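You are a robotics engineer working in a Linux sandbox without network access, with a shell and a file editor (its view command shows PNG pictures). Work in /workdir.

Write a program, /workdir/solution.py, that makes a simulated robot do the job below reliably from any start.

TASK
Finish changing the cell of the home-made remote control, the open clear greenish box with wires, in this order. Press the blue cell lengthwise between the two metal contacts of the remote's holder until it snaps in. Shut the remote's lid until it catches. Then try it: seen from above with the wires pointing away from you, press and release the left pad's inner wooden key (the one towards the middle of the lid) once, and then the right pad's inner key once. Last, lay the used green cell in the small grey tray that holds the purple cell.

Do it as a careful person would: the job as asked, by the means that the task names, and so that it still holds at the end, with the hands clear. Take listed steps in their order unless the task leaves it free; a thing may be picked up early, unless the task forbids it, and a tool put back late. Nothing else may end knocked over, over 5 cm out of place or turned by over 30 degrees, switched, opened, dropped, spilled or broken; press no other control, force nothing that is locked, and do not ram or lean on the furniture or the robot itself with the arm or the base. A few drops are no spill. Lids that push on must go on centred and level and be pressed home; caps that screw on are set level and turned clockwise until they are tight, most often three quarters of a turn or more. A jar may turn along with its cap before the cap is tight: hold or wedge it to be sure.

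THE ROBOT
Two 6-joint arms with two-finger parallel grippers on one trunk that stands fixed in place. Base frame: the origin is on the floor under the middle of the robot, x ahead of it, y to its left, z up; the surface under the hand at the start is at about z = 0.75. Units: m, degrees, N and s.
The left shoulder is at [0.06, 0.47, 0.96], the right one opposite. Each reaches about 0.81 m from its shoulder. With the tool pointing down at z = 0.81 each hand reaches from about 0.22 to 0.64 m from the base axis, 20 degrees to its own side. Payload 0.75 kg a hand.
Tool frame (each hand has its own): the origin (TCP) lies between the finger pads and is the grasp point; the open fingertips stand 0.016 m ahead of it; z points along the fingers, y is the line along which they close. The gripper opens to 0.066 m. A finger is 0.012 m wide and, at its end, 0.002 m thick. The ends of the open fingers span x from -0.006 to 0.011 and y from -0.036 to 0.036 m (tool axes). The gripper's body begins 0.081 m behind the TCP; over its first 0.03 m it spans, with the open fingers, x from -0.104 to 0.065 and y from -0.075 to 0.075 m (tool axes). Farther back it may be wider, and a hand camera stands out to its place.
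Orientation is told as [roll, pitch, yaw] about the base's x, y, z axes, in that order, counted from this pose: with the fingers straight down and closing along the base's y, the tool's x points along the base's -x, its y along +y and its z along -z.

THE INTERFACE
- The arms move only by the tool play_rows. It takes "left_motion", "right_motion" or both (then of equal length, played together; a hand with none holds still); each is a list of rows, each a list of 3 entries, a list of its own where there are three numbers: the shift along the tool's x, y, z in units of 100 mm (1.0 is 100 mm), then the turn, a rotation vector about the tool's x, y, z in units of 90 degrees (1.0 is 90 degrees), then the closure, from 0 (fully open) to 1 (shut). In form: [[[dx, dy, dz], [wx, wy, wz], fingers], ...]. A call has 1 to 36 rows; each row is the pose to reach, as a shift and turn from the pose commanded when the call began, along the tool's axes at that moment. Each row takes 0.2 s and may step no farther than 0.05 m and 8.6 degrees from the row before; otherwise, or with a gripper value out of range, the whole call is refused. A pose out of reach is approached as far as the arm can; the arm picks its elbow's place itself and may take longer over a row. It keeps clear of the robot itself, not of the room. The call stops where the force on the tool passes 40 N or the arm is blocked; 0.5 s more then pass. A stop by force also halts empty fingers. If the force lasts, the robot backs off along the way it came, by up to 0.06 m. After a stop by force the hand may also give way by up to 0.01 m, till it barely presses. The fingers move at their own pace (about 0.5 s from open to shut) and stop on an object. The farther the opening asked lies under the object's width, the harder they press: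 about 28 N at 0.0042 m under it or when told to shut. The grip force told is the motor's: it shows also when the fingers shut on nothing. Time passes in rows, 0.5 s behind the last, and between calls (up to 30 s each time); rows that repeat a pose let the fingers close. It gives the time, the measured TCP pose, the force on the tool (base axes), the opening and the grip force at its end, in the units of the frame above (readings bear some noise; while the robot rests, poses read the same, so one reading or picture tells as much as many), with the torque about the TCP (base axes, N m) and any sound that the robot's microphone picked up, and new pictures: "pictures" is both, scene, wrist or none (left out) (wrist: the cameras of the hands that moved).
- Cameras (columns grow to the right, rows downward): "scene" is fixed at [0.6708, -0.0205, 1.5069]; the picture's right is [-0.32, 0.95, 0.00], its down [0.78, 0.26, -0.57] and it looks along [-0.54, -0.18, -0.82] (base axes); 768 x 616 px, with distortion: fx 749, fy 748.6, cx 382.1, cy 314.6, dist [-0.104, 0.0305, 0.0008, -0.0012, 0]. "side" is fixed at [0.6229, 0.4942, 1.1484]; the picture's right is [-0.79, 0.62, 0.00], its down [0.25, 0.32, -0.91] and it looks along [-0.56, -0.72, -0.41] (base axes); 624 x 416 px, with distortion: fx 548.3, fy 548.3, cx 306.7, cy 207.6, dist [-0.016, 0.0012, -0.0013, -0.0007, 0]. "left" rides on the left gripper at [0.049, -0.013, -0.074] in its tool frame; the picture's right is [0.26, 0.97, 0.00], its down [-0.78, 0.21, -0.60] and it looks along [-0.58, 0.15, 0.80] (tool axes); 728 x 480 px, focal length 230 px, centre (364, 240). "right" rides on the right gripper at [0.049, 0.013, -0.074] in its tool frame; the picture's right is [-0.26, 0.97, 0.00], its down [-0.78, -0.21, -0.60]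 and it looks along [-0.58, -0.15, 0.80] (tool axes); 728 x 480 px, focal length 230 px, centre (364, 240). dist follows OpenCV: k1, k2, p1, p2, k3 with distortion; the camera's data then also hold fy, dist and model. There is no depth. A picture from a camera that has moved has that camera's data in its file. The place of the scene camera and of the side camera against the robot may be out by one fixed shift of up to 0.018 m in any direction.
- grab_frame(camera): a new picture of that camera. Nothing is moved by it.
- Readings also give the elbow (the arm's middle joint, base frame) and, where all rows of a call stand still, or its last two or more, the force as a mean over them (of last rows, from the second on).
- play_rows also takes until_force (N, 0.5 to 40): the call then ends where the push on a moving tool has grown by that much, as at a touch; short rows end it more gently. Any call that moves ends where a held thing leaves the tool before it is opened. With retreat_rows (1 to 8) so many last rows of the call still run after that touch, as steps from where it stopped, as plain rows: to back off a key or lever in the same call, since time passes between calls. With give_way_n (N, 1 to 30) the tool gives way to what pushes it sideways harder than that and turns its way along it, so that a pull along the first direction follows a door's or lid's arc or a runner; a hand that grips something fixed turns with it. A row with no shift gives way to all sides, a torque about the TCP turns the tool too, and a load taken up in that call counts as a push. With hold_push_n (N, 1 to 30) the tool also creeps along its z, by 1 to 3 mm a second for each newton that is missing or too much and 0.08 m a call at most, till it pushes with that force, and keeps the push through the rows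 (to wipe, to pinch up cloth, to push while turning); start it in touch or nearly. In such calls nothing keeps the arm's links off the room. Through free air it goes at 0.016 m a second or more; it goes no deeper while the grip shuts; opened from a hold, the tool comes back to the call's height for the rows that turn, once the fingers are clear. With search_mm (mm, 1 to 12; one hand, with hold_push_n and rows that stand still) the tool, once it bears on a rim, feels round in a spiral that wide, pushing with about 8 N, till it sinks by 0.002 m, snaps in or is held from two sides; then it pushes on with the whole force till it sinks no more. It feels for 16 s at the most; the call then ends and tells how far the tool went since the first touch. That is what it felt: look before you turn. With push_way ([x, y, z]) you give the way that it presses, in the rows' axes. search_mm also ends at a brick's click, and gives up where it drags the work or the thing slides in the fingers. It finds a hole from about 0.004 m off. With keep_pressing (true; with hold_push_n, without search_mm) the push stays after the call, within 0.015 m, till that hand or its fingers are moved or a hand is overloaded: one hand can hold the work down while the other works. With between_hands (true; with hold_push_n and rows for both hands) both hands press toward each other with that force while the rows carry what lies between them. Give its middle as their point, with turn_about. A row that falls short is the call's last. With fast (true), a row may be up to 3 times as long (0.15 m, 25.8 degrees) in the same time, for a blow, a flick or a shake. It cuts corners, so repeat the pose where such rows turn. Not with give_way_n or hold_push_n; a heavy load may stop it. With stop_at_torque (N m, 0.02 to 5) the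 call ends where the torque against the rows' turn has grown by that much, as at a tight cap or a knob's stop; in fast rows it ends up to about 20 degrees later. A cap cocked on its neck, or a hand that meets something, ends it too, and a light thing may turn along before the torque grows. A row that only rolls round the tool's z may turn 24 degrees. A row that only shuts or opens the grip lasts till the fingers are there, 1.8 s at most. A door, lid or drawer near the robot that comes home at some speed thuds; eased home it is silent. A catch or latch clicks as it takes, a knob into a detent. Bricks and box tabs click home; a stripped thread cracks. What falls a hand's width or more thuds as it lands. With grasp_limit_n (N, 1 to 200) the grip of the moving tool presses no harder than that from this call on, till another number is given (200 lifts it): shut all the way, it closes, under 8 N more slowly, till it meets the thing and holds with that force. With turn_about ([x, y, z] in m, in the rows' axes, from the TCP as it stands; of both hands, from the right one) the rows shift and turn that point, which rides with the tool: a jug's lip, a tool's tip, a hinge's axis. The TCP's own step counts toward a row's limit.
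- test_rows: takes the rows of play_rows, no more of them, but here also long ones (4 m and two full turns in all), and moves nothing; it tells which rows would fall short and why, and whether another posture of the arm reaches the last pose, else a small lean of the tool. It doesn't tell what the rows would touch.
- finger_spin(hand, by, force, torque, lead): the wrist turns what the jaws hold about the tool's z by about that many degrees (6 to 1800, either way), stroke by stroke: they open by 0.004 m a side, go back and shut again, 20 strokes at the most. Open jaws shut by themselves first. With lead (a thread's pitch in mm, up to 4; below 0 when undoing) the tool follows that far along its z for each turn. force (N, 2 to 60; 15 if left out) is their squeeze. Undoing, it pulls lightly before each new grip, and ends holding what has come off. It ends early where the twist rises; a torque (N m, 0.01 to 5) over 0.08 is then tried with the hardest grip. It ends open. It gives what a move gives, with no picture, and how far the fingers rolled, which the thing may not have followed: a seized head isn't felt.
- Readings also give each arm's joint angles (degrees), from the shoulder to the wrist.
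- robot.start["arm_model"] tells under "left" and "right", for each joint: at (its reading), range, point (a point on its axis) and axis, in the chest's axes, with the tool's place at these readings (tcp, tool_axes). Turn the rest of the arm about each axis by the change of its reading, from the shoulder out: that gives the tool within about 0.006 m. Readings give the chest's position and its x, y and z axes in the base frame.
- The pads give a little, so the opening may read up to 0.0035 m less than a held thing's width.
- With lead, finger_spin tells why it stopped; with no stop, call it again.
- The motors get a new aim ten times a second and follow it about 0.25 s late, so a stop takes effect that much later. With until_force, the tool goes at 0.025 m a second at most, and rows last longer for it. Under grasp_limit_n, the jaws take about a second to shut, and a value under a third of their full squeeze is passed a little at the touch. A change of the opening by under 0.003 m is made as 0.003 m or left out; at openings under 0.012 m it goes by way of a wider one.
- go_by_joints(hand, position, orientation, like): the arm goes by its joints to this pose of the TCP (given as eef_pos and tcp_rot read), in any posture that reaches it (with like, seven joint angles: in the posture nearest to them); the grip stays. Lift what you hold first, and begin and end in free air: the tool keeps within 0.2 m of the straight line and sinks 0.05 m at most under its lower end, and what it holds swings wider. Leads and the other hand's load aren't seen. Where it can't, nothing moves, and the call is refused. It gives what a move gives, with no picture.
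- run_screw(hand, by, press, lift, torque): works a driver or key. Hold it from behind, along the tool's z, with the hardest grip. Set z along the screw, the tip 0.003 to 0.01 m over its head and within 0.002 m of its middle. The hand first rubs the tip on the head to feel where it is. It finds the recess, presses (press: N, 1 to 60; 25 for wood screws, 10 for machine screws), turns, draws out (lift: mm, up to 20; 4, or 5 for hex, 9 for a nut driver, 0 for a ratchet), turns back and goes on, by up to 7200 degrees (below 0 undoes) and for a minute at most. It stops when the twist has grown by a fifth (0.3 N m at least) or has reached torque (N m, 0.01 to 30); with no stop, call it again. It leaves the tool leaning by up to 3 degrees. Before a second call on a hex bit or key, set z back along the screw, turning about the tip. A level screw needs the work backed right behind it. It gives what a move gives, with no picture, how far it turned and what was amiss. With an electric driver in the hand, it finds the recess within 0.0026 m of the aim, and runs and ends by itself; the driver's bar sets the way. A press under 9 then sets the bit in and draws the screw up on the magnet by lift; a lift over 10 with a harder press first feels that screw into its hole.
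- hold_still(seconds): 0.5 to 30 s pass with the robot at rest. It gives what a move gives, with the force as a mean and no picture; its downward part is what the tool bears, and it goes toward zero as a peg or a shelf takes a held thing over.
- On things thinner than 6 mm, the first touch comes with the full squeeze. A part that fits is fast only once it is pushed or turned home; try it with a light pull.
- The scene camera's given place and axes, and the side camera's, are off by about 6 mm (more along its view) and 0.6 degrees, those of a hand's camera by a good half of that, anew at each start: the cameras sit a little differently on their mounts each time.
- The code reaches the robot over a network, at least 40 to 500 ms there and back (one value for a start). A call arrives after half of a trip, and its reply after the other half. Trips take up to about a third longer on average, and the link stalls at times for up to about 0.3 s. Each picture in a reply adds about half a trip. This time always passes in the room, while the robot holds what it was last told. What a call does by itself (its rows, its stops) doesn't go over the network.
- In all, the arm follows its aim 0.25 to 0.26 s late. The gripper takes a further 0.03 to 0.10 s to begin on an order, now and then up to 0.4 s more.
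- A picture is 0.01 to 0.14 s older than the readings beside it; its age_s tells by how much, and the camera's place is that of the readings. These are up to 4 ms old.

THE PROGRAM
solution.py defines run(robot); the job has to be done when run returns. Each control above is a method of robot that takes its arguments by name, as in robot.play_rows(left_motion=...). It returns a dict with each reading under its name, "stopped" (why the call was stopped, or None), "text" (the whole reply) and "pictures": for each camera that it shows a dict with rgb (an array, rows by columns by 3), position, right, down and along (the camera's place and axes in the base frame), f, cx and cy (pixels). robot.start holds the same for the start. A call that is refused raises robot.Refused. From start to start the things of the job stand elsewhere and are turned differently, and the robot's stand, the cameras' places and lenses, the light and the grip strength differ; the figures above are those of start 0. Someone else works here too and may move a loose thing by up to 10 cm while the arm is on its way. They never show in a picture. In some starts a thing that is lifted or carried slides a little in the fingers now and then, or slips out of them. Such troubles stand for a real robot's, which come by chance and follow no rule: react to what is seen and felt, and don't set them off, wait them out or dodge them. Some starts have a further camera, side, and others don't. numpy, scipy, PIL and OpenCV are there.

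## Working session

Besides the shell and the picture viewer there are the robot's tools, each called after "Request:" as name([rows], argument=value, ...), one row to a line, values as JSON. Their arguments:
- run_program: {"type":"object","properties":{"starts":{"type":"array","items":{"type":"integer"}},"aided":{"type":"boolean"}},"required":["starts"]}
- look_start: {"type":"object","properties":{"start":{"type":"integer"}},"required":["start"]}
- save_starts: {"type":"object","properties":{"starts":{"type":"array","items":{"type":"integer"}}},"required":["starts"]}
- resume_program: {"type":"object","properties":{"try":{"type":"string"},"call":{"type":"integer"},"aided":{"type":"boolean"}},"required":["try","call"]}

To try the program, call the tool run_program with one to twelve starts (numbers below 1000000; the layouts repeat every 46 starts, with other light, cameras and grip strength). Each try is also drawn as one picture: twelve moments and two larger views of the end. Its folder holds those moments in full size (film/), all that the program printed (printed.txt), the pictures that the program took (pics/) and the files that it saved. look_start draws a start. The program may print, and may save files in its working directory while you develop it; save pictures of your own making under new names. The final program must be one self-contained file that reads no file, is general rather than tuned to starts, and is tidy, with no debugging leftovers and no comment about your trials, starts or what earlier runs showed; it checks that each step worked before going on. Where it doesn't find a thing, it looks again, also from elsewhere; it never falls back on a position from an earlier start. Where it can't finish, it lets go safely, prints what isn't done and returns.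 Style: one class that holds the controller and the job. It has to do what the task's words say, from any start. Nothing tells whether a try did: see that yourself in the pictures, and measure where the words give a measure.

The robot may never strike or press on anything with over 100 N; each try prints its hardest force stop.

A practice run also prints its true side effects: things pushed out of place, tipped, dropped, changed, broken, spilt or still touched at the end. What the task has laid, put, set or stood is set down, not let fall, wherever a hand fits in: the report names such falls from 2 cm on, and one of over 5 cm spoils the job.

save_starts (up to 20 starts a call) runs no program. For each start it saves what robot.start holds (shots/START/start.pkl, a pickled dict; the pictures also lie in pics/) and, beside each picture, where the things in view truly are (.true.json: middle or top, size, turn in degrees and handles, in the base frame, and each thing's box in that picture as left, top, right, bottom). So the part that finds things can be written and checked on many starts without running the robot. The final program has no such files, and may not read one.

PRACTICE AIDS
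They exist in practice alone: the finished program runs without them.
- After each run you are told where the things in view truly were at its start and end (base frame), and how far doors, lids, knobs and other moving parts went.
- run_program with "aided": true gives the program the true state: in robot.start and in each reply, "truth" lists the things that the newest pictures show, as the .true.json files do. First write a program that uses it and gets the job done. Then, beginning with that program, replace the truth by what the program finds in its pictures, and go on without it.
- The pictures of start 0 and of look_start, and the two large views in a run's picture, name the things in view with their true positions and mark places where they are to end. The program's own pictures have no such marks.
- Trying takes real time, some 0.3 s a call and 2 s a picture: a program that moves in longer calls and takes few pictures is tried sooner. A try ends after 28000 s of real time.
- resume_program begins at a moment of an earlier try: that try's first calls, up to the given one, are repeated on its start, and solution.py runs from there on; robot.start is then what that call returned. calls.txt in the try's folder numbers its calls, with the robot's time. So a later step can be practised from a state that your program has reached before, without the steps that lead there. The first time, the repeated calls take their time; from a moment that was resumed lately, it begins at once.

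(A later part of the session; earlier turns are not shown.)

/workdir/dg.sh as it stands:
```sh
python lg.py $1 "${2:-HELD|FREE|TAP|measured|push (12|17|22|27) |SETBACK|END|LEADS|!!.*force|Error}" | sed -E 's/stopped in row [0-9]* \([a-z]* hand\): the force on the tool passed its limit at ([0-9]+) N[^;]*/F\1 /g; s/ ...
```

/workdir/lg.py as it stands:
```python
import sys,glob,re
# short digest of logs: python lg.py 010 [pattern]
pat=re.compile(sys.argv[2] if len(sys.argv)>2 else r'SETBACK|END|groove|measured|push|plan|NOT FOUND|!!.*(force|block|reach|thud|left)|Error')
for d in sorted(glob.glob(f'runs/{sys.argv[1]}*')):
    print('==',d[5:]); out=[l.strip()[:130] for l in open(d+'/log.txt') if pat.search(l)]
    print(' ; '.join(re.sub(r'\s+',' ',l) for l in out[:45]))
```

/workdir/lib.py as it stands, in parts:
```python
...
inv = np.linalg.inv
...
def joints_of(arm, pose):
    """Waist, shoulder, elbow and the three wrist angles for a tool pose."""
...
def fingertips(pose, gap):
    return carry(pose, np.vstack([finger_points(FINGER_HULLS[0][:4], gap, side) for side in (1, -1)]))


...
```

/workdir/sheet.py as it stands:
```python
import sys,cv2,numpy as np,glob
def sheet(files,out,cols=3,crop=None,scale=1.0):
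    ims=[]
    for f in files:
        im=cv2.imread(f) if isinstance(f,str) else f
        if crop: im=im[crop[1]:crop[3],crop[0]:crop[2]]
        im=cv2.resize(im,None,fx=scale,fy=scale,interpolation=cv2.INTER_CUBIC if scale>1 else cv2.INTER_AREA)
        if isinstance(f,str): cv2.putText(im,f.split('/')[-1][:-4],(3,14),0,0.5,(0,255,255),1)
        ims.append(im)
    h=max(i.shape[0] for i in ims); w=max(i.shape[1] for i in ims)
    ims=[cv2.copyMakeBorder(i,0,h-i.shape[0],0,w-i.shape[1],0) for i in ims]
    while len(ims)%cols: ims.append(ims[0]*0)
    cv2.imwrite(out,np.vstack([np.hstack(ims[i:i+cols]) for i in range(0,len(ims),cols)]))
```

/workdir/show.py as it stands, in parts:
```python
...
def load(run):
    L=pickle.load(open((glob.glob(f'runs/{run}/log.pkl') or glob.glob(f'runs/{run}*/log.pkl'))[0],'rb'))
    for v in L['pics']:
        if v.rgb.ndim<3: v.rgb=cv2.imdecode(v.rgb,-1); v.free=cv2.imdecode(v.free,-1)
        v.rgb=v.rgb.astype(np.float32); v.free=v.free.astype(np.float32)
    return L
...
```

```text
truly, parts that move: remote control lid turns from 0 (shut) to 125 (open) degrees: 120.2 at the start, -0 to 125 on the way, -0 at the end; left pad inner key slides from 0 (shut) to 2 (open) mm: -0 at the start, -0 to 1.5 on the way, -0 at the end; right pad inner key slides from 0 (shut) to 2 (open) mm: -0 at the start, -0 to 1.5 on the way, -0 at the end; left pad forward key slides from 0 (shut) to 2 (open) mm: -0 at the start, -0 to -0 on the way, -0 at the end; left pad outer key slides from 0 (shut) to 2 (open) mm: -0 at the start, -0 to -0 on the way, -0 at the end; left pad reverse key slides from 0 (shut) to 2 (open) mm: -0 at the start, -0 to -0 on the way, -0 at the end; right pad forward key slides from 0 (shut) to 2 (open) mm: -0 at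 the start, -0 to -0 on the way, -0 at the end; right pad outer key slides from 0 (shut) to 2 (open) mm: -0 at the start, -0 to -0 on the way, -0 at the end
The job is done.

start 145: the program ran to its end; ended at 462 s after 231 calls; force stops 0; side effects: none; picture: runs/074_start145/film.png
truly, at the start (base frame, m): remote control middle [0.512, 0.024, 0.76], turned 102.0 degrees; remote control lid middle [0.572, 0.037, 0.792], turned to 120.2 degrees (shut 0.0, open 125.0); left pad inner key middle [0.583, 0.021, 0.795], slid to -0.0 (shut 0.0, open 0.002); right pad inner key middle [0.575, 0.061, 0.797], slid to -0.0 (shut 0.0, open 0.002); lithium cell middle [0.324, 0.022, 0.757], turned 74.0 degrees; cell tray top [0.39, 0.05, 0.753], turned -90.0 degrees; lithium cell middle [0.35, -0.22, 0.757], turned -90.0 degrees; blue and red wire middle [0.546, -0.084, 0.753]; green and black wire middle [0.548, -0.085, 0.753]; far gear motor flag middle [0.563, -0.121, 0.755], turned to -0.0 degrees (shut 0.0, open 360.0); far small motor flag middle [0.57, -0.104, 0.758], turned to 0.0 degrees (shut 0.0, open 360.0); far small motor middle [0.575, -0.104, 0.758], turned 94.0 degrees; far gear motor middle [0.586, -0.122, 0.755], turned 86.0 degrees; green and black wire middle [0.401, 0.057, 0.769]; blue and red wire middle [0.399, 0.057, 0.768]; lithium cell middle [0.414, 0.05, 0.761], turned -89.0 degrees
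truly, at the end (base frame, m): remote control middle [0.48, 0.017, 0.76], turned 112.0 degrees; remote control lid middle [0.482, 0.016, 0.77], turned to -0.0 degrees (shut 0.0, open 125.0); left pad inner key middle [0.482, -0.002, 0.775], slid to -0.0 (shut 0.0, open 0.002); right pad inner key middle [0.465, 0.035, 0.775], slid to -0.0 (shut 0.0, open 0.002); lithium cell middle [0.391, 0.048, 0.761], turned 89.0 degrees; cell tray top [0.387, 0.047, 0.753], turned -91.0 degrees; craft stick offcut middle [0.425, 0.45, 0.751], turned -18.0 degrees; spare motor middle [0.435, -0.46, 0.758], turned -30.0 degrees; spare motor middle [0.44, -0.56, 0.758], turned -110.0 degrees; solder coil middle [0.49, -0.49, 0.754], turned -90.0 degrees; craft stick offcut middle [0.425, 0.252, 0.751], turned 10.0 degrees; cardboard plate middle [0.5, 0.34, 0.751], turned -86.0 degrees; cardboard plate middle [0.5, 0.52, 0.751], turned -97.0 degrees; brass tip cleaner middle [0.575, -0.465, 0.761], turned -90.0 degrees; craft stick offcut middle [0.575, 0.435, 0.751], turned -75.0 degrees; craft stick middle [0.49, 0.216, 0.751], turned -82.0 degrees
truly, parts that move: remote control lid turns from 0 (shut) to 125 (open) degrees: 120.2 at the start, -0 to 122.8 on the way, -0 at the end; left pad inner key slides from 0 (shut) to 2 (open) mm: -0 at the start, -0 to 1.5 on the way, -0 at the end; right pad inner key slides from 0 (shut) to 2 (open) mm: -0 at the start, -0 to 1.5 on the way, -0 at the end; far gear motor flag turns from 0 (shut) to 360 (open) degrees: -0 at the start, -0 to -0 on the way, -0 at the end; far small motor flag turns from 0 (shut) to 360 (open) degrees: 0 at the start, 0 to 0 on the way, 0 at the end; right pad forward key slides from 0 (shut) to 2 (open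) mm: -0 at the start, -0 to -0 on the way, -0 at the end; right pad outer key slides from 0 (shut) to 2 (open) mm: -0 at the start, -0 to -0 on the way, -0 at the end; right pad reverse key slides from 0 (shut) to 2 (open) mm: -0 at the start, -0 to -0 on the way, -0 at the end
Setback: the tray is not where it was.
The job is done.

start 146: the program ran to its end; ended at 235 s after 171 calls; force stops 0; side effects: none; picture: runs/074_start146/film.png
truly, at the start (base frame, m): remote control middle [0.373, -0.103, 0.76], turned -18.0 degrees; remote control lid middle [0.354, -0.161, 0.792], turned to 120.2 degrees (shut 0.0, open 125.0); left pad inner key middle [0.334, -0.163, 0.795], slid to -0.0 (shut 0.0, open 0.002); right pad inner key middle [0.373, -0.177, 0.797], slid to -0.0 (shut 0.0, open 0.002); lithium cell middle [0.28, -0.049, 0.757], turned -52.0 degrees; cell tray top [0.34, 0.05, 0.753], turned -90.0 degrees; lithium cell middle [0.364, 0.05, 0.761], turned -89.0 degrees; far small motor middle [0.414, -0.02, 0.758], turned 160.0 degrees; far small motor flag middle [0.412, -0.024, 0.758], turned to -0.0 degrees (shut 0.0, open 360.0); cell tray middle [0.34, 0.05, 0.757], turned -90.0 degrees; left pad forward key middle [0.319, -0.166, 0.808], slid to -0.0 (shut 0.0, open 0.002); far gear motor flag middle [0.425, -0.038, 0.755], turned to -0.0 degrees (shut 0.0, open 360.0); far gear motor middle [0.435, -0.017, 0.755], turned 152.0 degrees; left pad outer key middle [0.308, -0.155, 0.797], slid to -0.0 (shut 0.0, open 0.002); green and black wire middle [0.44, -0.01, 0.754]; blue and red wire middle [0.441, -0.008, 0.753]
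truly, at the end (base frame, m): remote control middle [0.371, -0.092, 0.76], turned -19.0 degrees; remote control lid middle [0.37, -0.093, 0.77], turned to -0.0 degrees (shut 0.0, open 125.0); left pad inner key middle [0.355, -0.081, 0.775], slid to -0.0 (shut 0.0, open 0.002); right pad inner key middle [0.394, -0.093, 0.775], slid to -0.0 (shut 0.0, open 0.002); lithium cell middle [0.339, 0.05, 0.761], turned -90.0 degrees; cell tray top [0.34, 0.051, 0.753], turned -90.0 degrees; spare motor middle [0.385, -0.46, 0.758], turned -30.0 degrees; craft stick offcut middle [0.375, 0.45, 0.751], turned -18.0 degrees; solder coil middle [0.44, -0.49, 0.754], turned -90.0 degrees; spare motor middle [0.39, -0.56, 0.758], turned -110.0 degrees; cardboard plate middle [0.45, 0.34, 0.751], turned -86.0 degrees; cardboard plate middle [0.45, 0.52, 0.751], turned -97.0 degrees; craft stick offcut middle [0.375, 0.252, 0.751], turned 10.0 degrees; brass tip cleaner middle [0.525, -0.465, 0.761], turned -90.0 degrees; craft stick middle [0.44, 0.216, 0.751], turned -82.0 degrees; craft stick offcut middle [0.528, 0.272, 0.751], turned -155.0 degrees
truly, parts that move: remote control lid turns from 0 (shut) to 125 (open) degrees: 120.2 at the start, -0 to 121.5 on the way, -0 at the end; left pad inner key slides from 0 (shut) to 2 (open) mm: -0 at the start, -0 to 1.5 on the way, -0 at the end; right pad inner key slides from 0 (shut) to 2 (open) mm: -0 at the start, -0 to 1.5 on the way, -0 at the end; far small motor flag turns from 0 (shut) to 360 (open) degrees: -0 at the start, -0 to 40553.5 on the way, 40553.5 at the end; left pad forward key slides from 0 (shut) to 2 (open) mm: -0 at the start, -0 to -0 on the way, -0 at the end; far gear motor flag turns from 0 (shut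) to 360 (open) degrees: -0 at the start, -0 to -0 on the way, -0 at the end; left pad outer key slides from 0 (shut) to 2 (open) mm: -0 at the start, -0 to -0 on the way, -0 at the end; right pad forward key slides from 0 (shut) to 2 (open) mm: -0 at the start, -0 to -0 on the way, -0 at the end
The job is done.

start 148: the program ran to its end; ended at 219 s after 160 calls; force stops 0; side effects: none; picture: runs/074_start148/film.png
truly, at the start (base frame, m): remote control middle [0.385, -0.117, 0.76], turned -177.0 degrees; remote control lid middle [0.383, -0.056, 0.792], turned to 120.2 degrees (shut 0.0, open 125.0); left pad inner key middle [0.4, -0.047, 0.795], slid to -0.0 (shut 0.0, open 0.002); right pad inner key middle [0.36, -0.049, 0.797], slid to -0.0 (shut 0.0, open 0.002); lithium cell middle [0.244, 0.044, 0.757], turned -24.0 degrees; cell tray top [0.34, 0.1, 0.753], turned -90.0 degrees; right pad forward key middle [0.347, -0.042, 0.809], slid to -0.0 (shut 0.0, open 0.002); lithium cell middle [0.364, 0.1, 0.761], turned -89.0 degrees; cell tray middle [0.34, 0.1, 0.757], turned -90.0 degrees; left pad forward key middle [0.413, -0.04, 0.808], slid to -0.0 (shut 0.0, open 0.002); right pad outer key middle [0.335, -0.05, 0.796], slid to -0.0 (shut 0.0, open 0.002); far small motor middle [0.378, -0.21, 0.758], turned 1.0 degrees; far small motor flag middle [0.377, -0.205, 0.758], turned to -0.0 degrees (shut 0.0, open 360.0); left pad outer key middle [0.428, -0.045, 0.797], slid to -0.0 (shut 0.0, open 0.002); far gear motor middle [0.358, -0.22, 0.755], turned -7.0 degrees; right pad reverse key middle [0.348, -0.056, 0.785], slid to -0.0 (shut 0.0, open 0.002)
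truly, at the end (base frame, m): remote control middle [0.381, -0.126, 0.76], turned -176.0 degrees; remote control lid middle [0.381, -0.124, 0.77], turned to -0.0 degrees (shut 0.0, open 125.0); left pad inner key middle [0.399, -0.129, 0.775], slid to -0.0 (shut 0.0, open 0.002); right pad inner key middle [0.359, -0.134, 0.775], slid to -0.0 (shut 0.0, open 0.002); lithium cell middle [0.338, 0.099, 0.761], turned 90.0 degrees; cell tray top [0.339, 0.099, 0.753], turned -90.0 degrees; spare motor middle [0.385, -0.41, 0.758], turned -30.0 degrees; craft stick offcut middle [0.375, 0.5, 0.751], turned -18.0 degrees; spare motor middle [0.39, -0.51, 0.758], turned -110.0 degrees; craft stick offcut middle [0.375, 0.302, 0.751], turned 10.0 degrees; solder coil middle [0.44, -0.44, 0.754], turned -90.0 degrees; cardboard plate middle [0.45, 0.39, 0.751], turned -86.0 degrees; green and black wire middle [0.34, -0.268, 0.753]; blue and red wire middle [0.339, -0.267, 0.753]; craft stick middle [0.44, 0.266, 0.751], turned -82.0 degrees; cardboard plate middle [0.45, 0.57, 0.751], turned -97.0 degrees
truly, parts that move: remote control lid turns from 0 (shut) to 125 (open) degrees: 120.2 at the start, -0 to 122.2 on the way, -0 at the end; left pad inner key slides from 0 (shut) to 2 (open) mm: -0 at the start, -0 to 1.5 on the way, -0 at the end; right pad inner key slides from 0 (shut) to 2 (open) mm: -0 at the start, -0 to 1.5 on the way, -0 at the end; right pad forward key slides from 0 (shut) to 2 (open) mm: -0 at the start, -0 to -0 on the way, -0 at the end; left pad forward key slides from 0 (shut) to 2 (open) mm: -0 at the start, -0 to -0 on the way, -0 at the end; right pad outer key slides from 0 (shut) to 2 (open) mm: -0 at the start, -0 to -0 on the way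, -0 at the end; far small motor flag turns from 0 (shut) to 360 (open) degrees: -0 at the start, -0 to 45920.4 on the way, 45920.4 at the end; left pad outer key slides from 0 (shut) to 2 (open) mm: -0 at the start, -0 to -0 on the way, -0 at the end
The job is done.

start 149: the program ran to its end; ended at 259 s after 179 calls; force stops 0; side effects: none; picture: runs/074_start149/film.png
truly, at the start (base frame, m): remote control middle [0.398, 0.001, 0.76], turned -163.0 degrees; remote control lid middle [0.38, 0.06, 0.792], turned to 120.2 degrees (shut 0.0, open 125.0); left pad inner key middle [0.395, 0.072, 0.795], slid to -0.0 (shut 0.0, open 0.002); right pad inner key middle [0.356, 0.061, 0.797], slid to -0.0 (shut 0.0, open 0.002); lithium cell middle [0.305, 0.048, 0.757], turned 98.0 degrees; cell tray top [0.39, 0.15, 0.753], turned -90.0 degrees; craft stick middle [0.49, 0.235, 0.751], turned -87.0 degrees; craft stick middle [0.497, 0.262, 0.751], turned -80.0 degrees; craft stick middle [0.504, 0.289, 0.751], turned -87.0 degrees; lithium cell middle [0.414, 0.15, 0.761], turned -89.0 degrees; left pad forward key middle [0.406, 0.083, 0.808], slid to -0.0 (shut 0.0, open 0.002); craft stick middle [0.49, 0.316, 0.751], turned -82.0 degrees; left pad outer key middle [0.421, 0.081, 0.797], slid to -0.0 (shut 0.0, open 0.002); cell tray middle [0.39, 0.15, 0.757], turned -90.0 degrees; craft stick offcut middle [0.425, 0.352, 0.751], turned 10.0 degrees; left pad reverse key middle [0.41, 0.07, 0.785], slid to -0.0 (shut 0.0, open 0.002)
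truly, at the end (base frame, m): remote control middle [0.39, -0.021, 0.76], turned -160.0 degrees; remote control lid middle [0.39, -0.019, 0.77], turned to -0.0 degrees (shut 0.0, open 125.0); left pad inner key middle [0.409, -0.019, 0.775], slid to -0.0 (shut 0.0, open 0.002); right pad inner key middle [0.372, -0.035, 0.775], slid to -0.0 (shut 0.0, open 0.002); lithium cell middle [0.389, 0.146, 0.761], turned -90.0 degrees; cell tray top [0.389, 0.15, 0.753], turned -89.0 degrees; spare motor middle [0.44, -0.46, 0.758], turned -110.0 degrees; spare motor middle [0.435, -0.36, 0.758], turned -30.0 degrees; craft stick offcut middle [0.425, 0.352, 0.751], turned 10.0 degrees; craft stick offcut middle [0.425, 0.55, 0.751], turned -18.0 degrees; solder coil middle [0.49, -0.39, 0.754], turned -90.0 degrees; cardboard plate middle [0.5, 0.44, 0.751], turned -86.0 degrees; craft stick middle [0.49, 0.316, 0.751], turned -82.0 degrees; craft stick middle [0.504, 0.289, 0.751], turned -87.0 degrees; craft stick middle [0.497, 0.262, 0.751], turned -80.0 degrees; pliers middle [0.455, -0.632, 0.756], turned -78.0 degrees
truly, parts that move: remote control lid turns from 0 (shut) to 125 (open) degrees: 120.2 at the start, -0 to 122 on the way, -0 at the end; left pad inner key slides from 0 (shut) to 2 (open) mm: -0 at the start, -0 to 1.5 on the way, -0 at the end; right pad inner key slides from 0 (shut) to 2 (open) mm: -0 at the start, -0 to 1.5 on the way, -0 at the end; left pad forward key slides from 0 (shut) to 2 (open) mm: -0 at the start, -0 to -0 on the way, -0 at the end; left pad outer key slides from 0 (shut) to 2 (open) mm: -0 at the start, -0 to -0 on the way, -0 at the end; left pad reverse key slides from 0 (shut) to 2 (open) mm: -0 at the start, -0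 to -0 on the way, -0 at the end; near small motor flag turns from 0 (shut) to 360 (open) degrees: -0 at the start, -0 to 47155.5 on the way, 47155.5 at the end; near gear motor flag turns from 0 (shut) to 360 (open) degrees: 0 at the start, 0 to 0 on the way, 0 at the end
The job is done.

start 150: the program ran to its end; ended at 291 s after 183 calls; force stops 0; side effects: none; picture: runs/074_start150/film.png
truly, at the start (base frame, m): remote control middle [0.391, -0.203, 0.76], turned -87.0 degrees; remote control lid middle [0.33, -0.205, 0.792], turned to 120.2 degrees (shut 0.0, open 125.0); left pad inner key middle [0.321, -0.188, 0.795], slid to -0.0 (shut 0.0, open 0.002); right pad inner key middle [0.322, -0.228, 0.797], slid to -0.0 (shut 0.0, open 0.002); lithium cell middle [0.273, -0.023, 0.757], turned 107.0 degrees; cell tray top [0.34, 0.05, 0.753], turned -90.0 degrees; cell tray middle [0.34, 0.05, 0.757], turned -90.0 degrees; lithium cell middle [0.364, 0.05, 0.761], turned -89.0 degrees; left pad outer key middle [0.319, -0.16, 0.797], slid to -0.0 (shut 0.0, open 0.002); left pad forward key middle [0.314, -0.175, 0.808], slid to -0.0 (shut 0.0, open 0.002); left pad reverse key middle [0.327, -0.173, 0.785], slid to -0.0 (shut 0.0, open 0.002); right pad forward key middle [0.316, -0.241, 0.809], slid to -0.0 (shut 0.0, open 0.002); lithium cell middle [0.3, -0.22, 0.757], turned -90.0 degrees; right pad reverse key middle [0.33, -0.24, 0.785], slid to -0.0 (shut 0.0, open 0.002); right pad outer key middle [0.324, -0.253, 0.796], slid to -0.0 (shut 0.0, open 0.002); craft stick middle [0.44, 0.135, 0.751], turned -87.0 degrees
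truly, at the end (base frame, m): remote control middle [0.422, -0.209, 0.76], turned -87.0 degrees; remote control lid middle [0.42, -0.208, 0.77], turned to -0.0 degrees (shut 0.0, open 125.0); left pad inner key middle [0.426, -0.19, 0.775], slid to -0.0 (shut 0.0, open 0.002); right pad inner key middle [0.43, -0.23, 0.775], slid to -0.0 (shut 0.0, open 0.002); lithium cell middle [0.338, 0.05, 0.761], turned 90.0 degrees; cell tray top [0.342, 0.048, 0.753], turned -90.0 degrees; spare motor middle [0.385, -0.46, 0.758], turned -30.0 degrees; craft stick offcut middle [0.375, 0.45, 0.751], turned -18.0 degrees; solder coil middle [0.44, -0.49, 0.754], turned -90.0 degrees; spare motor middle [0.39, -0.56, 0.758], turned -110.0 degrees; near gear motor flag middle [0.419, -0.298, 0.755], turned to 0.0 degrees (shut 0.0, open 360.0); cardboard plate middle [0.45, 0.34, 0.751], turned -86.0 degrees; cardboard plate middle [0.45, 0.52, 0.751], turned -97.0 degrees; near gear motor middle [0.441, -0.294, 0.755], turned 101.0 degrees; right pad outer key middle [0.431, -0.255, 0.775], slid to -0.0 (shut 0.0, open 0.002); craft stick offcut middle [0.375, 0.252, 0.751], turned 10.0 degrees
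truly, parts that move: remote control lid turns from 0 (shut) to 125 (open) degrees: 120.2 at the start, -0 to 122.1 on the way, -0 at the end; left pad inner key slides from 0 (shut) to 2 (open) mm: -0 at the start, -0 to 1.5 on the way, -0 at the end; right pad inner key slides from 0 (shut) to 2 (open) mm: -0 at the start, -0 to 1.5 on the way, -0 at the end; left pad outer key slides from 0 (shut) to 2 (open) mm: -0 at the start, -0 to -0 on the way, -0 at the end; left pad forward key slides from 0 (shut) to 2 (open) mm: -0 at the start, -0 to -0 on the way, -0 at the end; left pad reverse key slides from 0 (shut) to 2 (open) mm: -0 at the start, -0 to -0 on the way, -0 at the end; right pad forward key slides from 0 (shut) to 2 (open) mm: -0 at the start, -0 to -0 on the way, -0 at the end; right pad reverse key slides from 0 (shut) to 2 (open) mm: -0 at the start, -0 to -0 on the way, -0 at the end
Setback: the remote is not where it was.
The job is done.
```

```bash
cd /workdir; ./dg.sh 074 'TAP|SETBACK|push (12|17|22|25) ' 220; grep -B12 -A14 SETBACK runs/074_start145/log.txt | cut -c1-150
```

```text
== 074_start138
push 12 'snap' 0.0 L4 ; TAP [2, 0] L19 F16 gap29 ; TAP [2, 0] L19 F15 gap29
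== 074_start139
push 12 '' -0.0 L28 ; push 17 'snap' -0.0 L28 ; TAP [2, 0] L24 F23 gap29 ; TAP [2, 2] L33 F21 gap29
== 074_start140
push 12 'snap' 0.0 L5 ; TAP [2, 0] L19 F24 gap29 ; TAP [2, 0] L19 F20 gap29
== 074_start141
push 12 'snap' 0.0 L8 ; TAP [2, 0] L23 F28 gap24 ; TAP [2, 0] L25 F30 gap27
== 074_start142
push 12 'snap' -0.0 L1 ; TAP [2, 0] L21 F21 gap24 ; TAP [2, 0] L23 F16 gap22
== 074_start143
push 12 '' 0.0 L3 ; push 17 'snap' 0.0 L2 ; TAP [2, 0] L21 F24 gap29 ; TAP [2, 0] L19 F18 gap29
== 074_start144
push 12 'snap' 0.0 L21 ; TAP [2, 0] L23 F32 gap24 ; TAP [2, 0] L33 F27 gap27
== 074_start145
push 12 '' -0.0 L16 ; push 17 'snap' 0.0 L21 ; TAP [2, 0] L34 F16 gap21 ; TAP [2, 0] L25 F24 gap24 ; SETBACK 331.6 ('the tray is not where it was')
== 074_start146
push 12 'snap' -0.0 L2 ; TAP [2, 0] L20 F17 gap29 ; TAP [2, 0] L20 F16 gap29
== 074_start148
push 12 'snap' 0.0 L2 ; TAP [2, 0] L23 F16 gap22 ; TAP [2, 0] L21 F17 gap25
== 074_start149
push 12 'snap' -0.0 L1 ; TAP [2, 0] L24 F18 gap22 ; TAP [2, 0] L23 F18 gap25
== 074_start150
SETBACK 27.4 ('the remote is not where it was') ; push 12 'snap' 0.0 L1 ; TAP [2, 0] L22 F14 gap29 ; TAP [2, 0] L22 F14 gap29
 survey tray t=296/281
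     move left 302.1 12 err [2.4 1.1 6.6] str 0.566 lean 0
   63 scene tray [0.73, 0.68] 3.6s at[377.8  48.8 757. ] vs true[-12.2  -1.2   7. ]
     move left 310.2 15 err [-1.4 -0.7  2.8] str 0.877 lean 0
   64 left tray [0.17, 0.54] 3.5s d[16.   4.5 -5.3] tip[ -9.4 -10.3 107. ]
   LEADS 9 [ 17.  -11.3] [ 21.  -11.3]
pull_lead tray t=310/294
   65 left tray [0.43, 0.37] 0.3s d[-4.5 -1.9  1.3] tip[18.  -7.5 68.2]
   66 left tray [0.34, 0.52] 3.6s d[-0.6 -0.6 -0. ] tip[ 20.5 -11.9  38.9]
   67 left tray [0.3, -0.07] 3.2s d[ 4.1 -5.7 -7.7] tip[ 15.1 -11.4  32. ]
     move left 331.6 3 err [ 1.9 -1.5  5.4] str 0.880 lean 11
   68 left tray [0.18, 0.09] 3.1s NOT FOUND
SETBACK 331.6 RuntimeError('the tray is not where it was')
recover t=332/313
inspect tray t=338/317
 survey tray t=338/317
     move left 341.8 11 err [ 1.8 -2.1  7.4] str 0.566 lean 0
   69 scene tray [0.71, 0.67] 2.2s at[379.3  46.1 756. ] vs true[-12.7  -0.9   6. ]
     move left 349.3 15 err [ 1.   1.5 -3.7] str 0.882 lean 0
   70 left tray [0.07, 0.48] 3.2s d[16.4  3.4 -6.3] tip[-10.3  -6.1 102.5]
   LEADS 16 [ 14.9 -11.3] [21.  11.3]
pull_lead tray t=349/327
   71 left tray [0.48, 0.43] 0.3s d[-4.8 -2.6  2.3] tip[11.4  1.2 65.8]
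     move left 360.4 4 err [-0.3 -0.  -3.4] str 0.915 lean 3
   72 left tray [0.44, 0.42] 0.2s d[ 0.1 -0.3 -0.6] tip[17.2 -0.  37.5]
   73 left tray [0.41, 0.39] 0.3s d[-0.3 -0.3 -0. ] tip[19.1  0.6 21.8]
   74 left tray [0.38, 0.36] 0.3s d[-0.3 -0.6  0.1] tip[20.2  1.8 10.4]
```

```bash
cd /workdir && grep -A14 "^try_key" runs/074_start139/log.txt | cut -c1-150 | head -40; python - <<'E'
from show import *
L=load('074_start139'); C=L['calls']
vs=[v for v in L['pics'] if v.tag=='try_key']; P=vs[-1].found['remote']
for c in C:
    if c['tag']=='try_key':
        at,aim,op=c['arms']['left']; h=inv(P)@at
        print(c['t'],c['r'].get('heard'),'tips',fingertips(h,op)[[0,1,4,5],2]*1e3,'aim',fingertips(inv(P)@aim,op)[[0,1,4,5],2]*1e3,'F',c['r']['left_force'],np.degrees(joints_of(L['arms'][0],at)))
E
```

```text
try_key left t=231/231
     move left 233.9 2 err [ 1.9 -2.6  0.6] str 0.934 lean 25
   57 left remote [0.72] 0.4s d[-0.3 -0.3  1.9] tip[-10.7  -8.5  54.4] lid -0 rc [602 100] -55
   58 left remote [0.66] 0.7s d[ 0.  -0.6  0.1] tip[-12.9  -8.5  34.2] lid -0 rc [602 100] -55
  !! 240.9 None {'heard': 'click, click'}
   TAP [2, 0] lean 24 F23 gap29
try_key right t=242/242
   59 left remote [0.83] 0.4s d[-0.2  0.6 -1.2] tip[26.8 -7.4 57.4] lid -0 rc [601 100] -55
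   60 left remote [0.73] 0.7s d[ 0.2 -0.5  0.2] tip[27.9 -7.6 36.4] lid -0 rc [601 100] -55
  !! 252.9 None {'heard': 'click, click'}
  !! 254.2 None {'heard': 'click, click'}
   TAP [2, 2] lean 33 F21 gap29
inspect tray t=254/254
 survey tray t=254/254
     move left 260.0 12 err [-1.1  1.2  8.5] str 0.566 lean 0
   61 scene tray [0.83, 0.7] 8.4s at[441.3 161.7 761.3] vs true[ 1.3 11.7 11.3]
   62 left tray [0.81, 0.71] 0.7s d[ 2.1 -5.  -9.9] tip[-23.1   3.3 102. ]
inspect green t=269/270
 survey green t=269/270
     move left 274.1 15 err [ 0.7 -0.9  5.3] str 0.566 lean 0
   63 scene green [0.91] 0.1s at[364.9  78.8 755.4] vs true[-6.1  7.8 -1.6]
233.9 None tips [61.1 58.  52.8 49.7] aim [96.4 92.9 87.8 84.2] F [23.3, -17.9, -5.4] [-38.8 -24.3  40.4  15.2  52.8  11. ]
236.5 None tips [40.5 37.7 32.4 29.6] aim [51.2 48.3 42.9 40. ] F [-8.7, 8.5, 2.4] [-38.8 -21.7  38.8  15.2  53.7  10.7]
240.9 click, click tips [25.6 22.6 23.8 20.8] aim [16.1 13.4 14.9 12.1] F [-16.6, 12.1, 9.8] [-34.4 -18.1  32.3  -1.   58.8  20.4]
242.2 None tips [47.1 43.9 45.5 42.3] aim [89.4 85.7 87.2 83.4] F [-2.1, 0.8, -7.8] [-34.4 -18.8  29.7  -1.7  61.1  20.5]
244.2 None tips [58.4 55.2 56.7 53.6] aim [94.4 90.8 92.3 88.7] F [27.1, -18.4, -4.3] [-34.4 -19.9  29.5  -1.5  62.6  20.5]
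245.9 None tips [63.6 58.8 55.4 50.6] aim [102.2  96.9  93.3  88.1] F [23.4, -17.4, -5.0] [-37.5 -23.9  42.2   7.9  38.8  20. ]
248.5 None tips [43.2 38.6 35.  30.4] aim [53.9 49.1 45.5 40.7] F [-21.9, 17.2, 3.6] [-37.6 -21.   40.3   8.3  39.1  20.1]
252.9 click, click tips [27.2 22.3 25.4 20.5] aim [14.5  9.8 13.3  8.6] F [-15.7, 10.0, 10.3] [-33.5 -16.7  32.6 -10.3  46.9  30.8]
254.2 click, click tips [48.9 43.9 47.3 42.2] aim [88.1 82.6 85.7 80.2] F [19.0, -13.2, -6.1] [-33.5 -19.5  34.2 -10.5  47.3  30.6]
```

```bash
cd /workdir && grep -h "TAP" runs/04[7-9]_*/log.txt runs/0[5-7]*/log.txt | sed -E 's/ lean.*//' | sort | uniq -c; grep "TAP" runs/04[7-9]_*/log.txt runs/0[5-7]*/log.txt | grep -v "\[2, 0\]"; grep -h "TAP" runs/04[7-9]_*/log.txt runs/0[5-7]*/log.txt | awk '{print int($5/5)*5}' | sort -n | uniq -c
```

```text
    209    TAP [2, 0]
      1    TAP [2, 1]
      1    TAP [2, 2]
      1    TAP [3, 0]
      2    TAP [4, 0]
runs/048_start55/log.txt:   TAP [2, 1] lean 22 F26 gap24
runs/054_start101/log.txt:   TAP [4, 0] lean 19 F17 gap24
runs/054_start101/log.txt:   TAP [3, 0] lean 27 F22 gap21
runs/054_start68/log.txt:   TAP [4, 0] lean 23 F15 gap24
runs/074_start139/log.txt:   TAP [2, 2] lean 33 F21 gap29
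      1 5
     24 15
    139 20
     34 25
     15 30
      1 35
```

Request:
run_program(starts=[151,152,153,154,155,156,157,158,159,161,162,163], aided=true)

```text
start 151: the program ran to its end; ended at 294 s after 163 calls; force stops 0; side effects: none; picture: runs/075_start151/film.png
truly, at the start (base frame, m): remote control middle [0.389, -0.119, 0.76], turned -3.0 degrees; remote control lid middle [0.385, -0.18, 0.792], turned to 120.2 degrees (shut 0.0, open 125.0); left pad inner key middle [0.367, -0.187, 0.795], slid to -0.0 (shut 0.0, open 0.002); right pad inner key middle [0.407, -0.19, 0.797], slid to -0.0 (shut 0.0, open 0.002); lithium cell middle [0.248, 0.044, 0.757], turned 22.0 degrees; cell tray top [0.34, 0.1, 0.753], turned -90.0 degrees; lithium cell middle [0.364, 0.1, 0.761], turned -89.0 degrees; cell tray middle [0.34, 0.1, 0.757], turned -90.0 degrees; far small motor middle [0.406, -0.028, 0.758], turned 176.0 degrees; far small motor flag middle [0.406, -0.033, 0.758], turned to -0.0 degrees (shut 0.0, open 360.0); blue and red wire middle [0.429, -0.009, 0.753]; green and black wire middle [0.428, -0.012, 0.754]; far gear motor middle [0.426, -0.02, 0.755], turned 167.0 degrees; right pad forward key middle [0.42, -0.197, 0.809], slid to -0.0 (shut 0.0, open 0.002); far gear motor flag middle [0.421, -0.042, 0.755], turned to -0.0 degrees (shut 0.0, open 360.0); green and black wire middle [0.447, 0.022, 0.753]
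truly, at the end (base frame, m): remote control middle [0.384, -0.104, 0.76], turned -4.0 degrees; remote control lid middle [0.383, -0.105, 0.77], turned to -0.0 degrees (shut 0.0, open 125.0); left pad inner key middle [0.366, -0.098, 0.775], slid to -0.0 (shut 0.0, open 0.002); right pad inner key middle [0.406, -0.099, 0.775], slid to -0.0 (shut 0.0, open 0.002); lithium cell middle [0.341, 0.102, 0.761], turned 90.0 degrees; cell tray top [0.34, 0.099, 0.753], turned -90.0 degrees; spare motor middle [0.385, -0.41, 0.758], turned -30.0 degrees; craft stick offcut middle [0.375, 0.5, 0.751], turned -18.0 degrees; spare motor middle [0.39, -0.51, 0.758], turned -110.0 degrees; solder coil middle [0.44, -0.44, 0.754], turned -90.0 degrees; craft stick offcut middle [0.375, 0.302, 0.751], turned 10.0 degrees; cardboard plate middle [0.45, 0.39, 0.751], turned -86.0 degrees; craft stick middle [0.44, 0.266, 0.751], turned -82.0 degrees; cardboard plate middle [0.45, 0.57, 0.751], turned -97.0 degrees; brass tip cleaner middle [0.525, -0.415, 0.761], turned -90.0 degrees; craft stick middle [0.454, 0.239, 0.751], turned -87.0 degrees
truly, parts that move: remote control lid turns from 0 (shut) to 125 (open) degrees: 120.2 at the start, -0 to 122.2 on the way, -0 at the end; left pad inner key slides from 0 (shut) to 2 (open) mm: -0 at the start, -0 to 1.5 on the way, -0 at the end; right pad inner key slides from 0 (shut) to 2 (open) mm: -0 at the start, -0 to 1.5 on the way, -0 at the end; far small motor flag turns from 0 (shut) to 360 (open) degrees: -0 at the start, -0 to 38705.5 on the way, 38705.5 at the end; right pad forward key slides from 0 (shut) to 2 (open) mm: -0 at the start, -0 to -0 on the way, -0 at the end; far gear motor flag turns from 0 (shut) to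 360 (open) degrees: -0 at the start, -0 to -0 on the way, -0 at the end; left pad forward key slides from 0 (shut) to 2 (open) mm: -0 at the start, -0 to -0 on the way, -0 at the end; right pad outer key slides from 0 (shut) to 2 (open) mm: -0 at the start, -0 to -0 on the way, -0 at the end
The job is done.

start 152: the program ran to its end; ended at 236 s after 162 calls; force stops 0; side effects: none; picture: runs/075_start152/film.png
truly, at the start (base frame, m): remote control middle [0.422, -0.072, 0.76], turned 149.0 degrees; remote control lid middle [0.454, -0.02, 0.792], turned to 120.3 degrees (shut 0.0, open 125.0); left pad inner key middle [0.473, -0.022, 0.795], slid to -0.0 (shut 0.0, open 0.002); right pad inner key middle [0.439, -0.001, 0.797], slid to -0.0 (shut 0.0, open 0.002); lithium cell middle [0.268, -0.047, 0.757], turned 114.0 degrees; cell tray top [0.34, 0.05, 0.753], turned -90.0 degrees; right pad forward key middle [0.431, 0.011, 0.809], slid to -0.0 (shut 0.0, open 0.002); right pad outer key middle [0.417, 0.011, 0.796], slid to -0.0 (shut 0.0, open 0.002); lithium cell middle [0.364, 0.05, 0.761], turned -89.0 degrees; cell tray middle [0.34, 0.05, 0.757], turned -90.0 degrees; green and black wire middle [0.373, -0.183, 0.756]; right pad reverse key middle [0.425, -0.001, 0.785], slid to -0.0 (shut 0.0, open 0.002); blue and red wire middle [0.373, -0.183, 0.755]; far small motor middle [0.365, -0.146, 0.758], turned -32.0 degrees; far small motor flag middle [0.367, -0.141, 0.758], turned to -0.0 degrees (shut 0.0, open 360.0); lithium cell middle [0.3, -0.22, 0.757], turned -90.0 degrees
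truly, at the end (base frame, m): remote control middle [0.415, -0.079, 0.76], turned 152.0 degrees; remote control lid middle [0.417, -0.078, 0.77], turned to -0.0 degrees (shut 0.0, open 125.0); left pad inner key middle [0.429, -0.092, 0.775], slid to -0.0 (shut 0.0, open 0.002); right pad inner key middle [0.393, -0.074, 0.775], slid to -0.0 (shut 0.0, open 0.002); lithium cell middle [0.338, 0.05, 0.761], turned 90.0 degrees; cell tray top [0.341, 0.051, 0.753], turned -90.0 degrees; spare motor middle [0.385, -0.46, 0.758], turned -30.0 degrees; craft stick offcut middle [0.375, 0.45, 0.751], turned -18.0 degrees; solder coil middle [0.44, -0.49, 0.754], turned -90.0 degrees; spare motor middle [0.39, -0.56, 0.758], turned -110.0 degrees; cardboard plate middle [0.45, 0.34, 0.751], turned -86.0 degrees; craft stick offcut middle [0.375, 0.252, 0.751], turned 10.0 degrees; cardboard plate middle [0.45, 0.52, 0.751], turned -97.0 degrees; brass tip cleaner middle [0.525, -0.465, 0.761], turned -90.0 degrees; craft stick offcut middle [0.525, 0.435, 0.751], turned -75.0 degrees; green and black wire middle [0.371, -0.186, 0.756]
truly, parts that move: remote control lid turns from 0 (shut) to 125 (open) degrees: 120.3 at the start, -0 to 122.2 on the way, -0 at the end; left pad inner key slides from 0 (shut) to 2 (open) mm: -0 at the start, -0 to 1.5 on the way, -0 at the end; right pad inner key slides from 0 (shut) to 2 (open) mm: -0 at the start, -0 to 1.5 on the way, -0 at the end; right pad forward key slides from 0 (shut) to 2 (open) mm: -0 at the start, -0 to -0 on the way, -0 at the end; right pad outer key slides from 0 (shut) to 2 (open) mm: -0 at the start, -0 to -0 on the way, -0 at the end; right pad reverse key slides from 0 (shut) to 2 (open) mm: -0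 at the start, -0 to -0 on the way, -0 at the end; far small motor flag turns from 0 (shut) to 360 (open) degrees: -0 at the start, -0 to -0 on the way, -0 at the end; far gear motor flag turns from 0 (shut) to 360 (open) degrees: -0 at the start, -0 to -0 on the way, -0 at the end
The job is done.

start 153: the program ran to its end; ended at 268 s after 168 calls; force stops 0; side effects: none; picture: runs/075_start153/film.png
truly, at the start (base frame, m): remote control middle [0.501, 0.025, 0.76], turned 6.0 degrees; remote control lid middle [0.506, -0.036, 0.792], turned to 120.2 degrees (shut 0.0, open 125.0); left pad inner key middle [0.49, -0.045, 0.795], slid to -0.0 (shut 0.0, open 0.002); right pad inner key middle [0.53, -0.042, 0.797], slid to -0.0 (shut 0.0, open 0.002); lithium cell middle [0.349, 0.096, 0.757], turned 30.0 degrees; cell tray top [0.44, 0.15, 0.753], turned -90.0 degrees; cell tray middle [0.44, 0.15, 0.757], turned -90.0 degrees; lithium cell middle [0.464, 0.15, 0.761], turned -89.0 degrees; left pad forward key middle [0.477, -0.054, 0.808], slid to -0.0 (shut 0.0, open 0.002); left pad outer key middle [0.462, -0.049, 0.797], slid to -0.0 (shut 0.0, open 0.002); lithium cell middle [0.4, -0.12, 0.757], turned -90.0 degrees; far small motor middle [0.503, 0.118, 0.758], turned -176.0 degrees; far small motor flag middle [0.503, 0.113, 0.758], turned to -0.0 degrees (shut 0.0, open 360.0); left pad reverse key middle [0.475, -0.041, 0.785], slid to -0.0 (shut 0.0, open 0.002); blue and red wire middle [0.523, 0.14, 0.753]; green and black wire middle [0.522, 0.137, 0.754]
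truly, at the end (base frame, m): remote control middle [0.496, 0.031, 0.76], turned 5.0 degrees; remote control lid middle [0.495, 0.029, 0.77], turned to -0.0 degrees (shut 0.0, open 125.0); left pad inner key middle [0.477, 0.034, 0.775], slid to -0.0 (shut 0.0, open 0.002); right pad inner key middle [0.517, 0.039, 0.775], slid to -0.0 (shut 0.0, open 0.002); lithium cell middle [0.439, 0.146, 0.761], turned -91.0 degrees; cell tray top [0.44, 0.15, 0.753], turned -90.0 degrees; craft stick offcut middle [0.475, 0.352, 0.751], turned 10.0 degrees; spare motor middle [0.49, -0.46, 0.758], turned -110.0 degrees; spare motor middle [0.485, -0.36, 0.758], turned -30.0 degrees; craft stick offcut middle [0.475, 0.55, 0.751], turned -18.0 degrees; solder coil middle [0.54, -0.39, 0.754], turned -90.0 degrees; cardboard plate middle [0.55, 0.44, 0.751], turned -86.0 degrees; craft stick middle [0.54, 0.316, 0.751], turned -82.0 degrees; craft stick middle [0.554, 0.289, 0.751], turned -87.0 degrees; pliers middle [0.504, -0.632, 0.756], turned -78.0 degrees; craft stick middle [0.547, 0.262, 0.751], turned -80.0 degrees
truly, parts that move: remote control lid turns from 0 (shut) to 125 (open) degrees: 120.2 at the start, -0 to 122.4 on the way, -0 at the end; left pad inner key slides from 0 (shut) to 2 (open) mm: -0 at the start, -0 to 1.5 on the way, -0 at the end; right pad inner key slides from 0 (shut) to 2 (open) mm: -0 at the start, -0 to 1.5 on the way, -0 at the end; left pad forward key slides from 0 (shut) to 2 (open) mm: -0 at the start, -0 to -0 on the way, -0 at the end; left pad outer key slides from 0 (shut) to 2 (open) mm: -0 at the start, -0 to -0 on the way, -0 at the end; far small motor flag turns from 0 (shut) to 360 (open) degrees: -0 at the start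, -0 to 48194.4 on the way, 48194.4 at the end; left pad reverse key slides from 0 (shut) to 2 (open) mm: -0 at the start, -0 to -0 on the way, -0 at the end; right pad forward key slides from 0 (shut) to 2 (open) mm: -0 at the start, -0 to -0 on the way, -0 at the end
The job is done.

start 154: the program ran to its end; ended at 385 s after 245 calls; force stops 0; side effects: none; picture: runs/075_start154/film.png
truly, at the start (base frame, m): remote control middle [0.555, 0.03, 0.76], turned -169.0 degrees; remote control lid middle [0.544, 0.09, 0.792], turned to 120.2 degrees (shut 0.0, open 125.0); left pad inner key middle [0.559, 0.101, 0.795], slid to -0.0 (shut 0.0, open 0.002); right pad inner key middle [0.519, 0.094, 0.797], slid to -0.0 (shut 0.0, open 0.002); lithium cell middle [0.314, -0.003, 0.757], turned -2.0 degrees; cell tray top [0.39, 0.1, 0.753], turned -90.0 degrees; craft stick offcut middle [0.425, 0.302, 0.751], turned 10.0 degrees; craft stick middle [0.49, 0.266, 0.751], turned -82.0 degrees; right pad forward key middle [0.506, 0.098, 0.809], slid to -0.0 (shut 0.0, open 0.002); craft stick middle [0.497, 0.212, 0.751], turned -80.0 degrees; craft stick middle [0.504, 0.239, 0.751], turned -87.0 degrees; craft stick middle [0.49, 0.185, 0.751], turned -87.0 degrees; right pad outer key middle [0.495, 0.089, 0.796], slid to -0.0 (shut 0.0, open 0.002); lithium cell middle [0.414, 0.1, 0.761], turned -89.0 degrees; cell tray middle [0.39, 0.1, 0.757], turned -90.0 degrees; left pad forward key middle [0.571, 0.111, 0.808], slid to -0.0 (shut 0.0, open 0.002)
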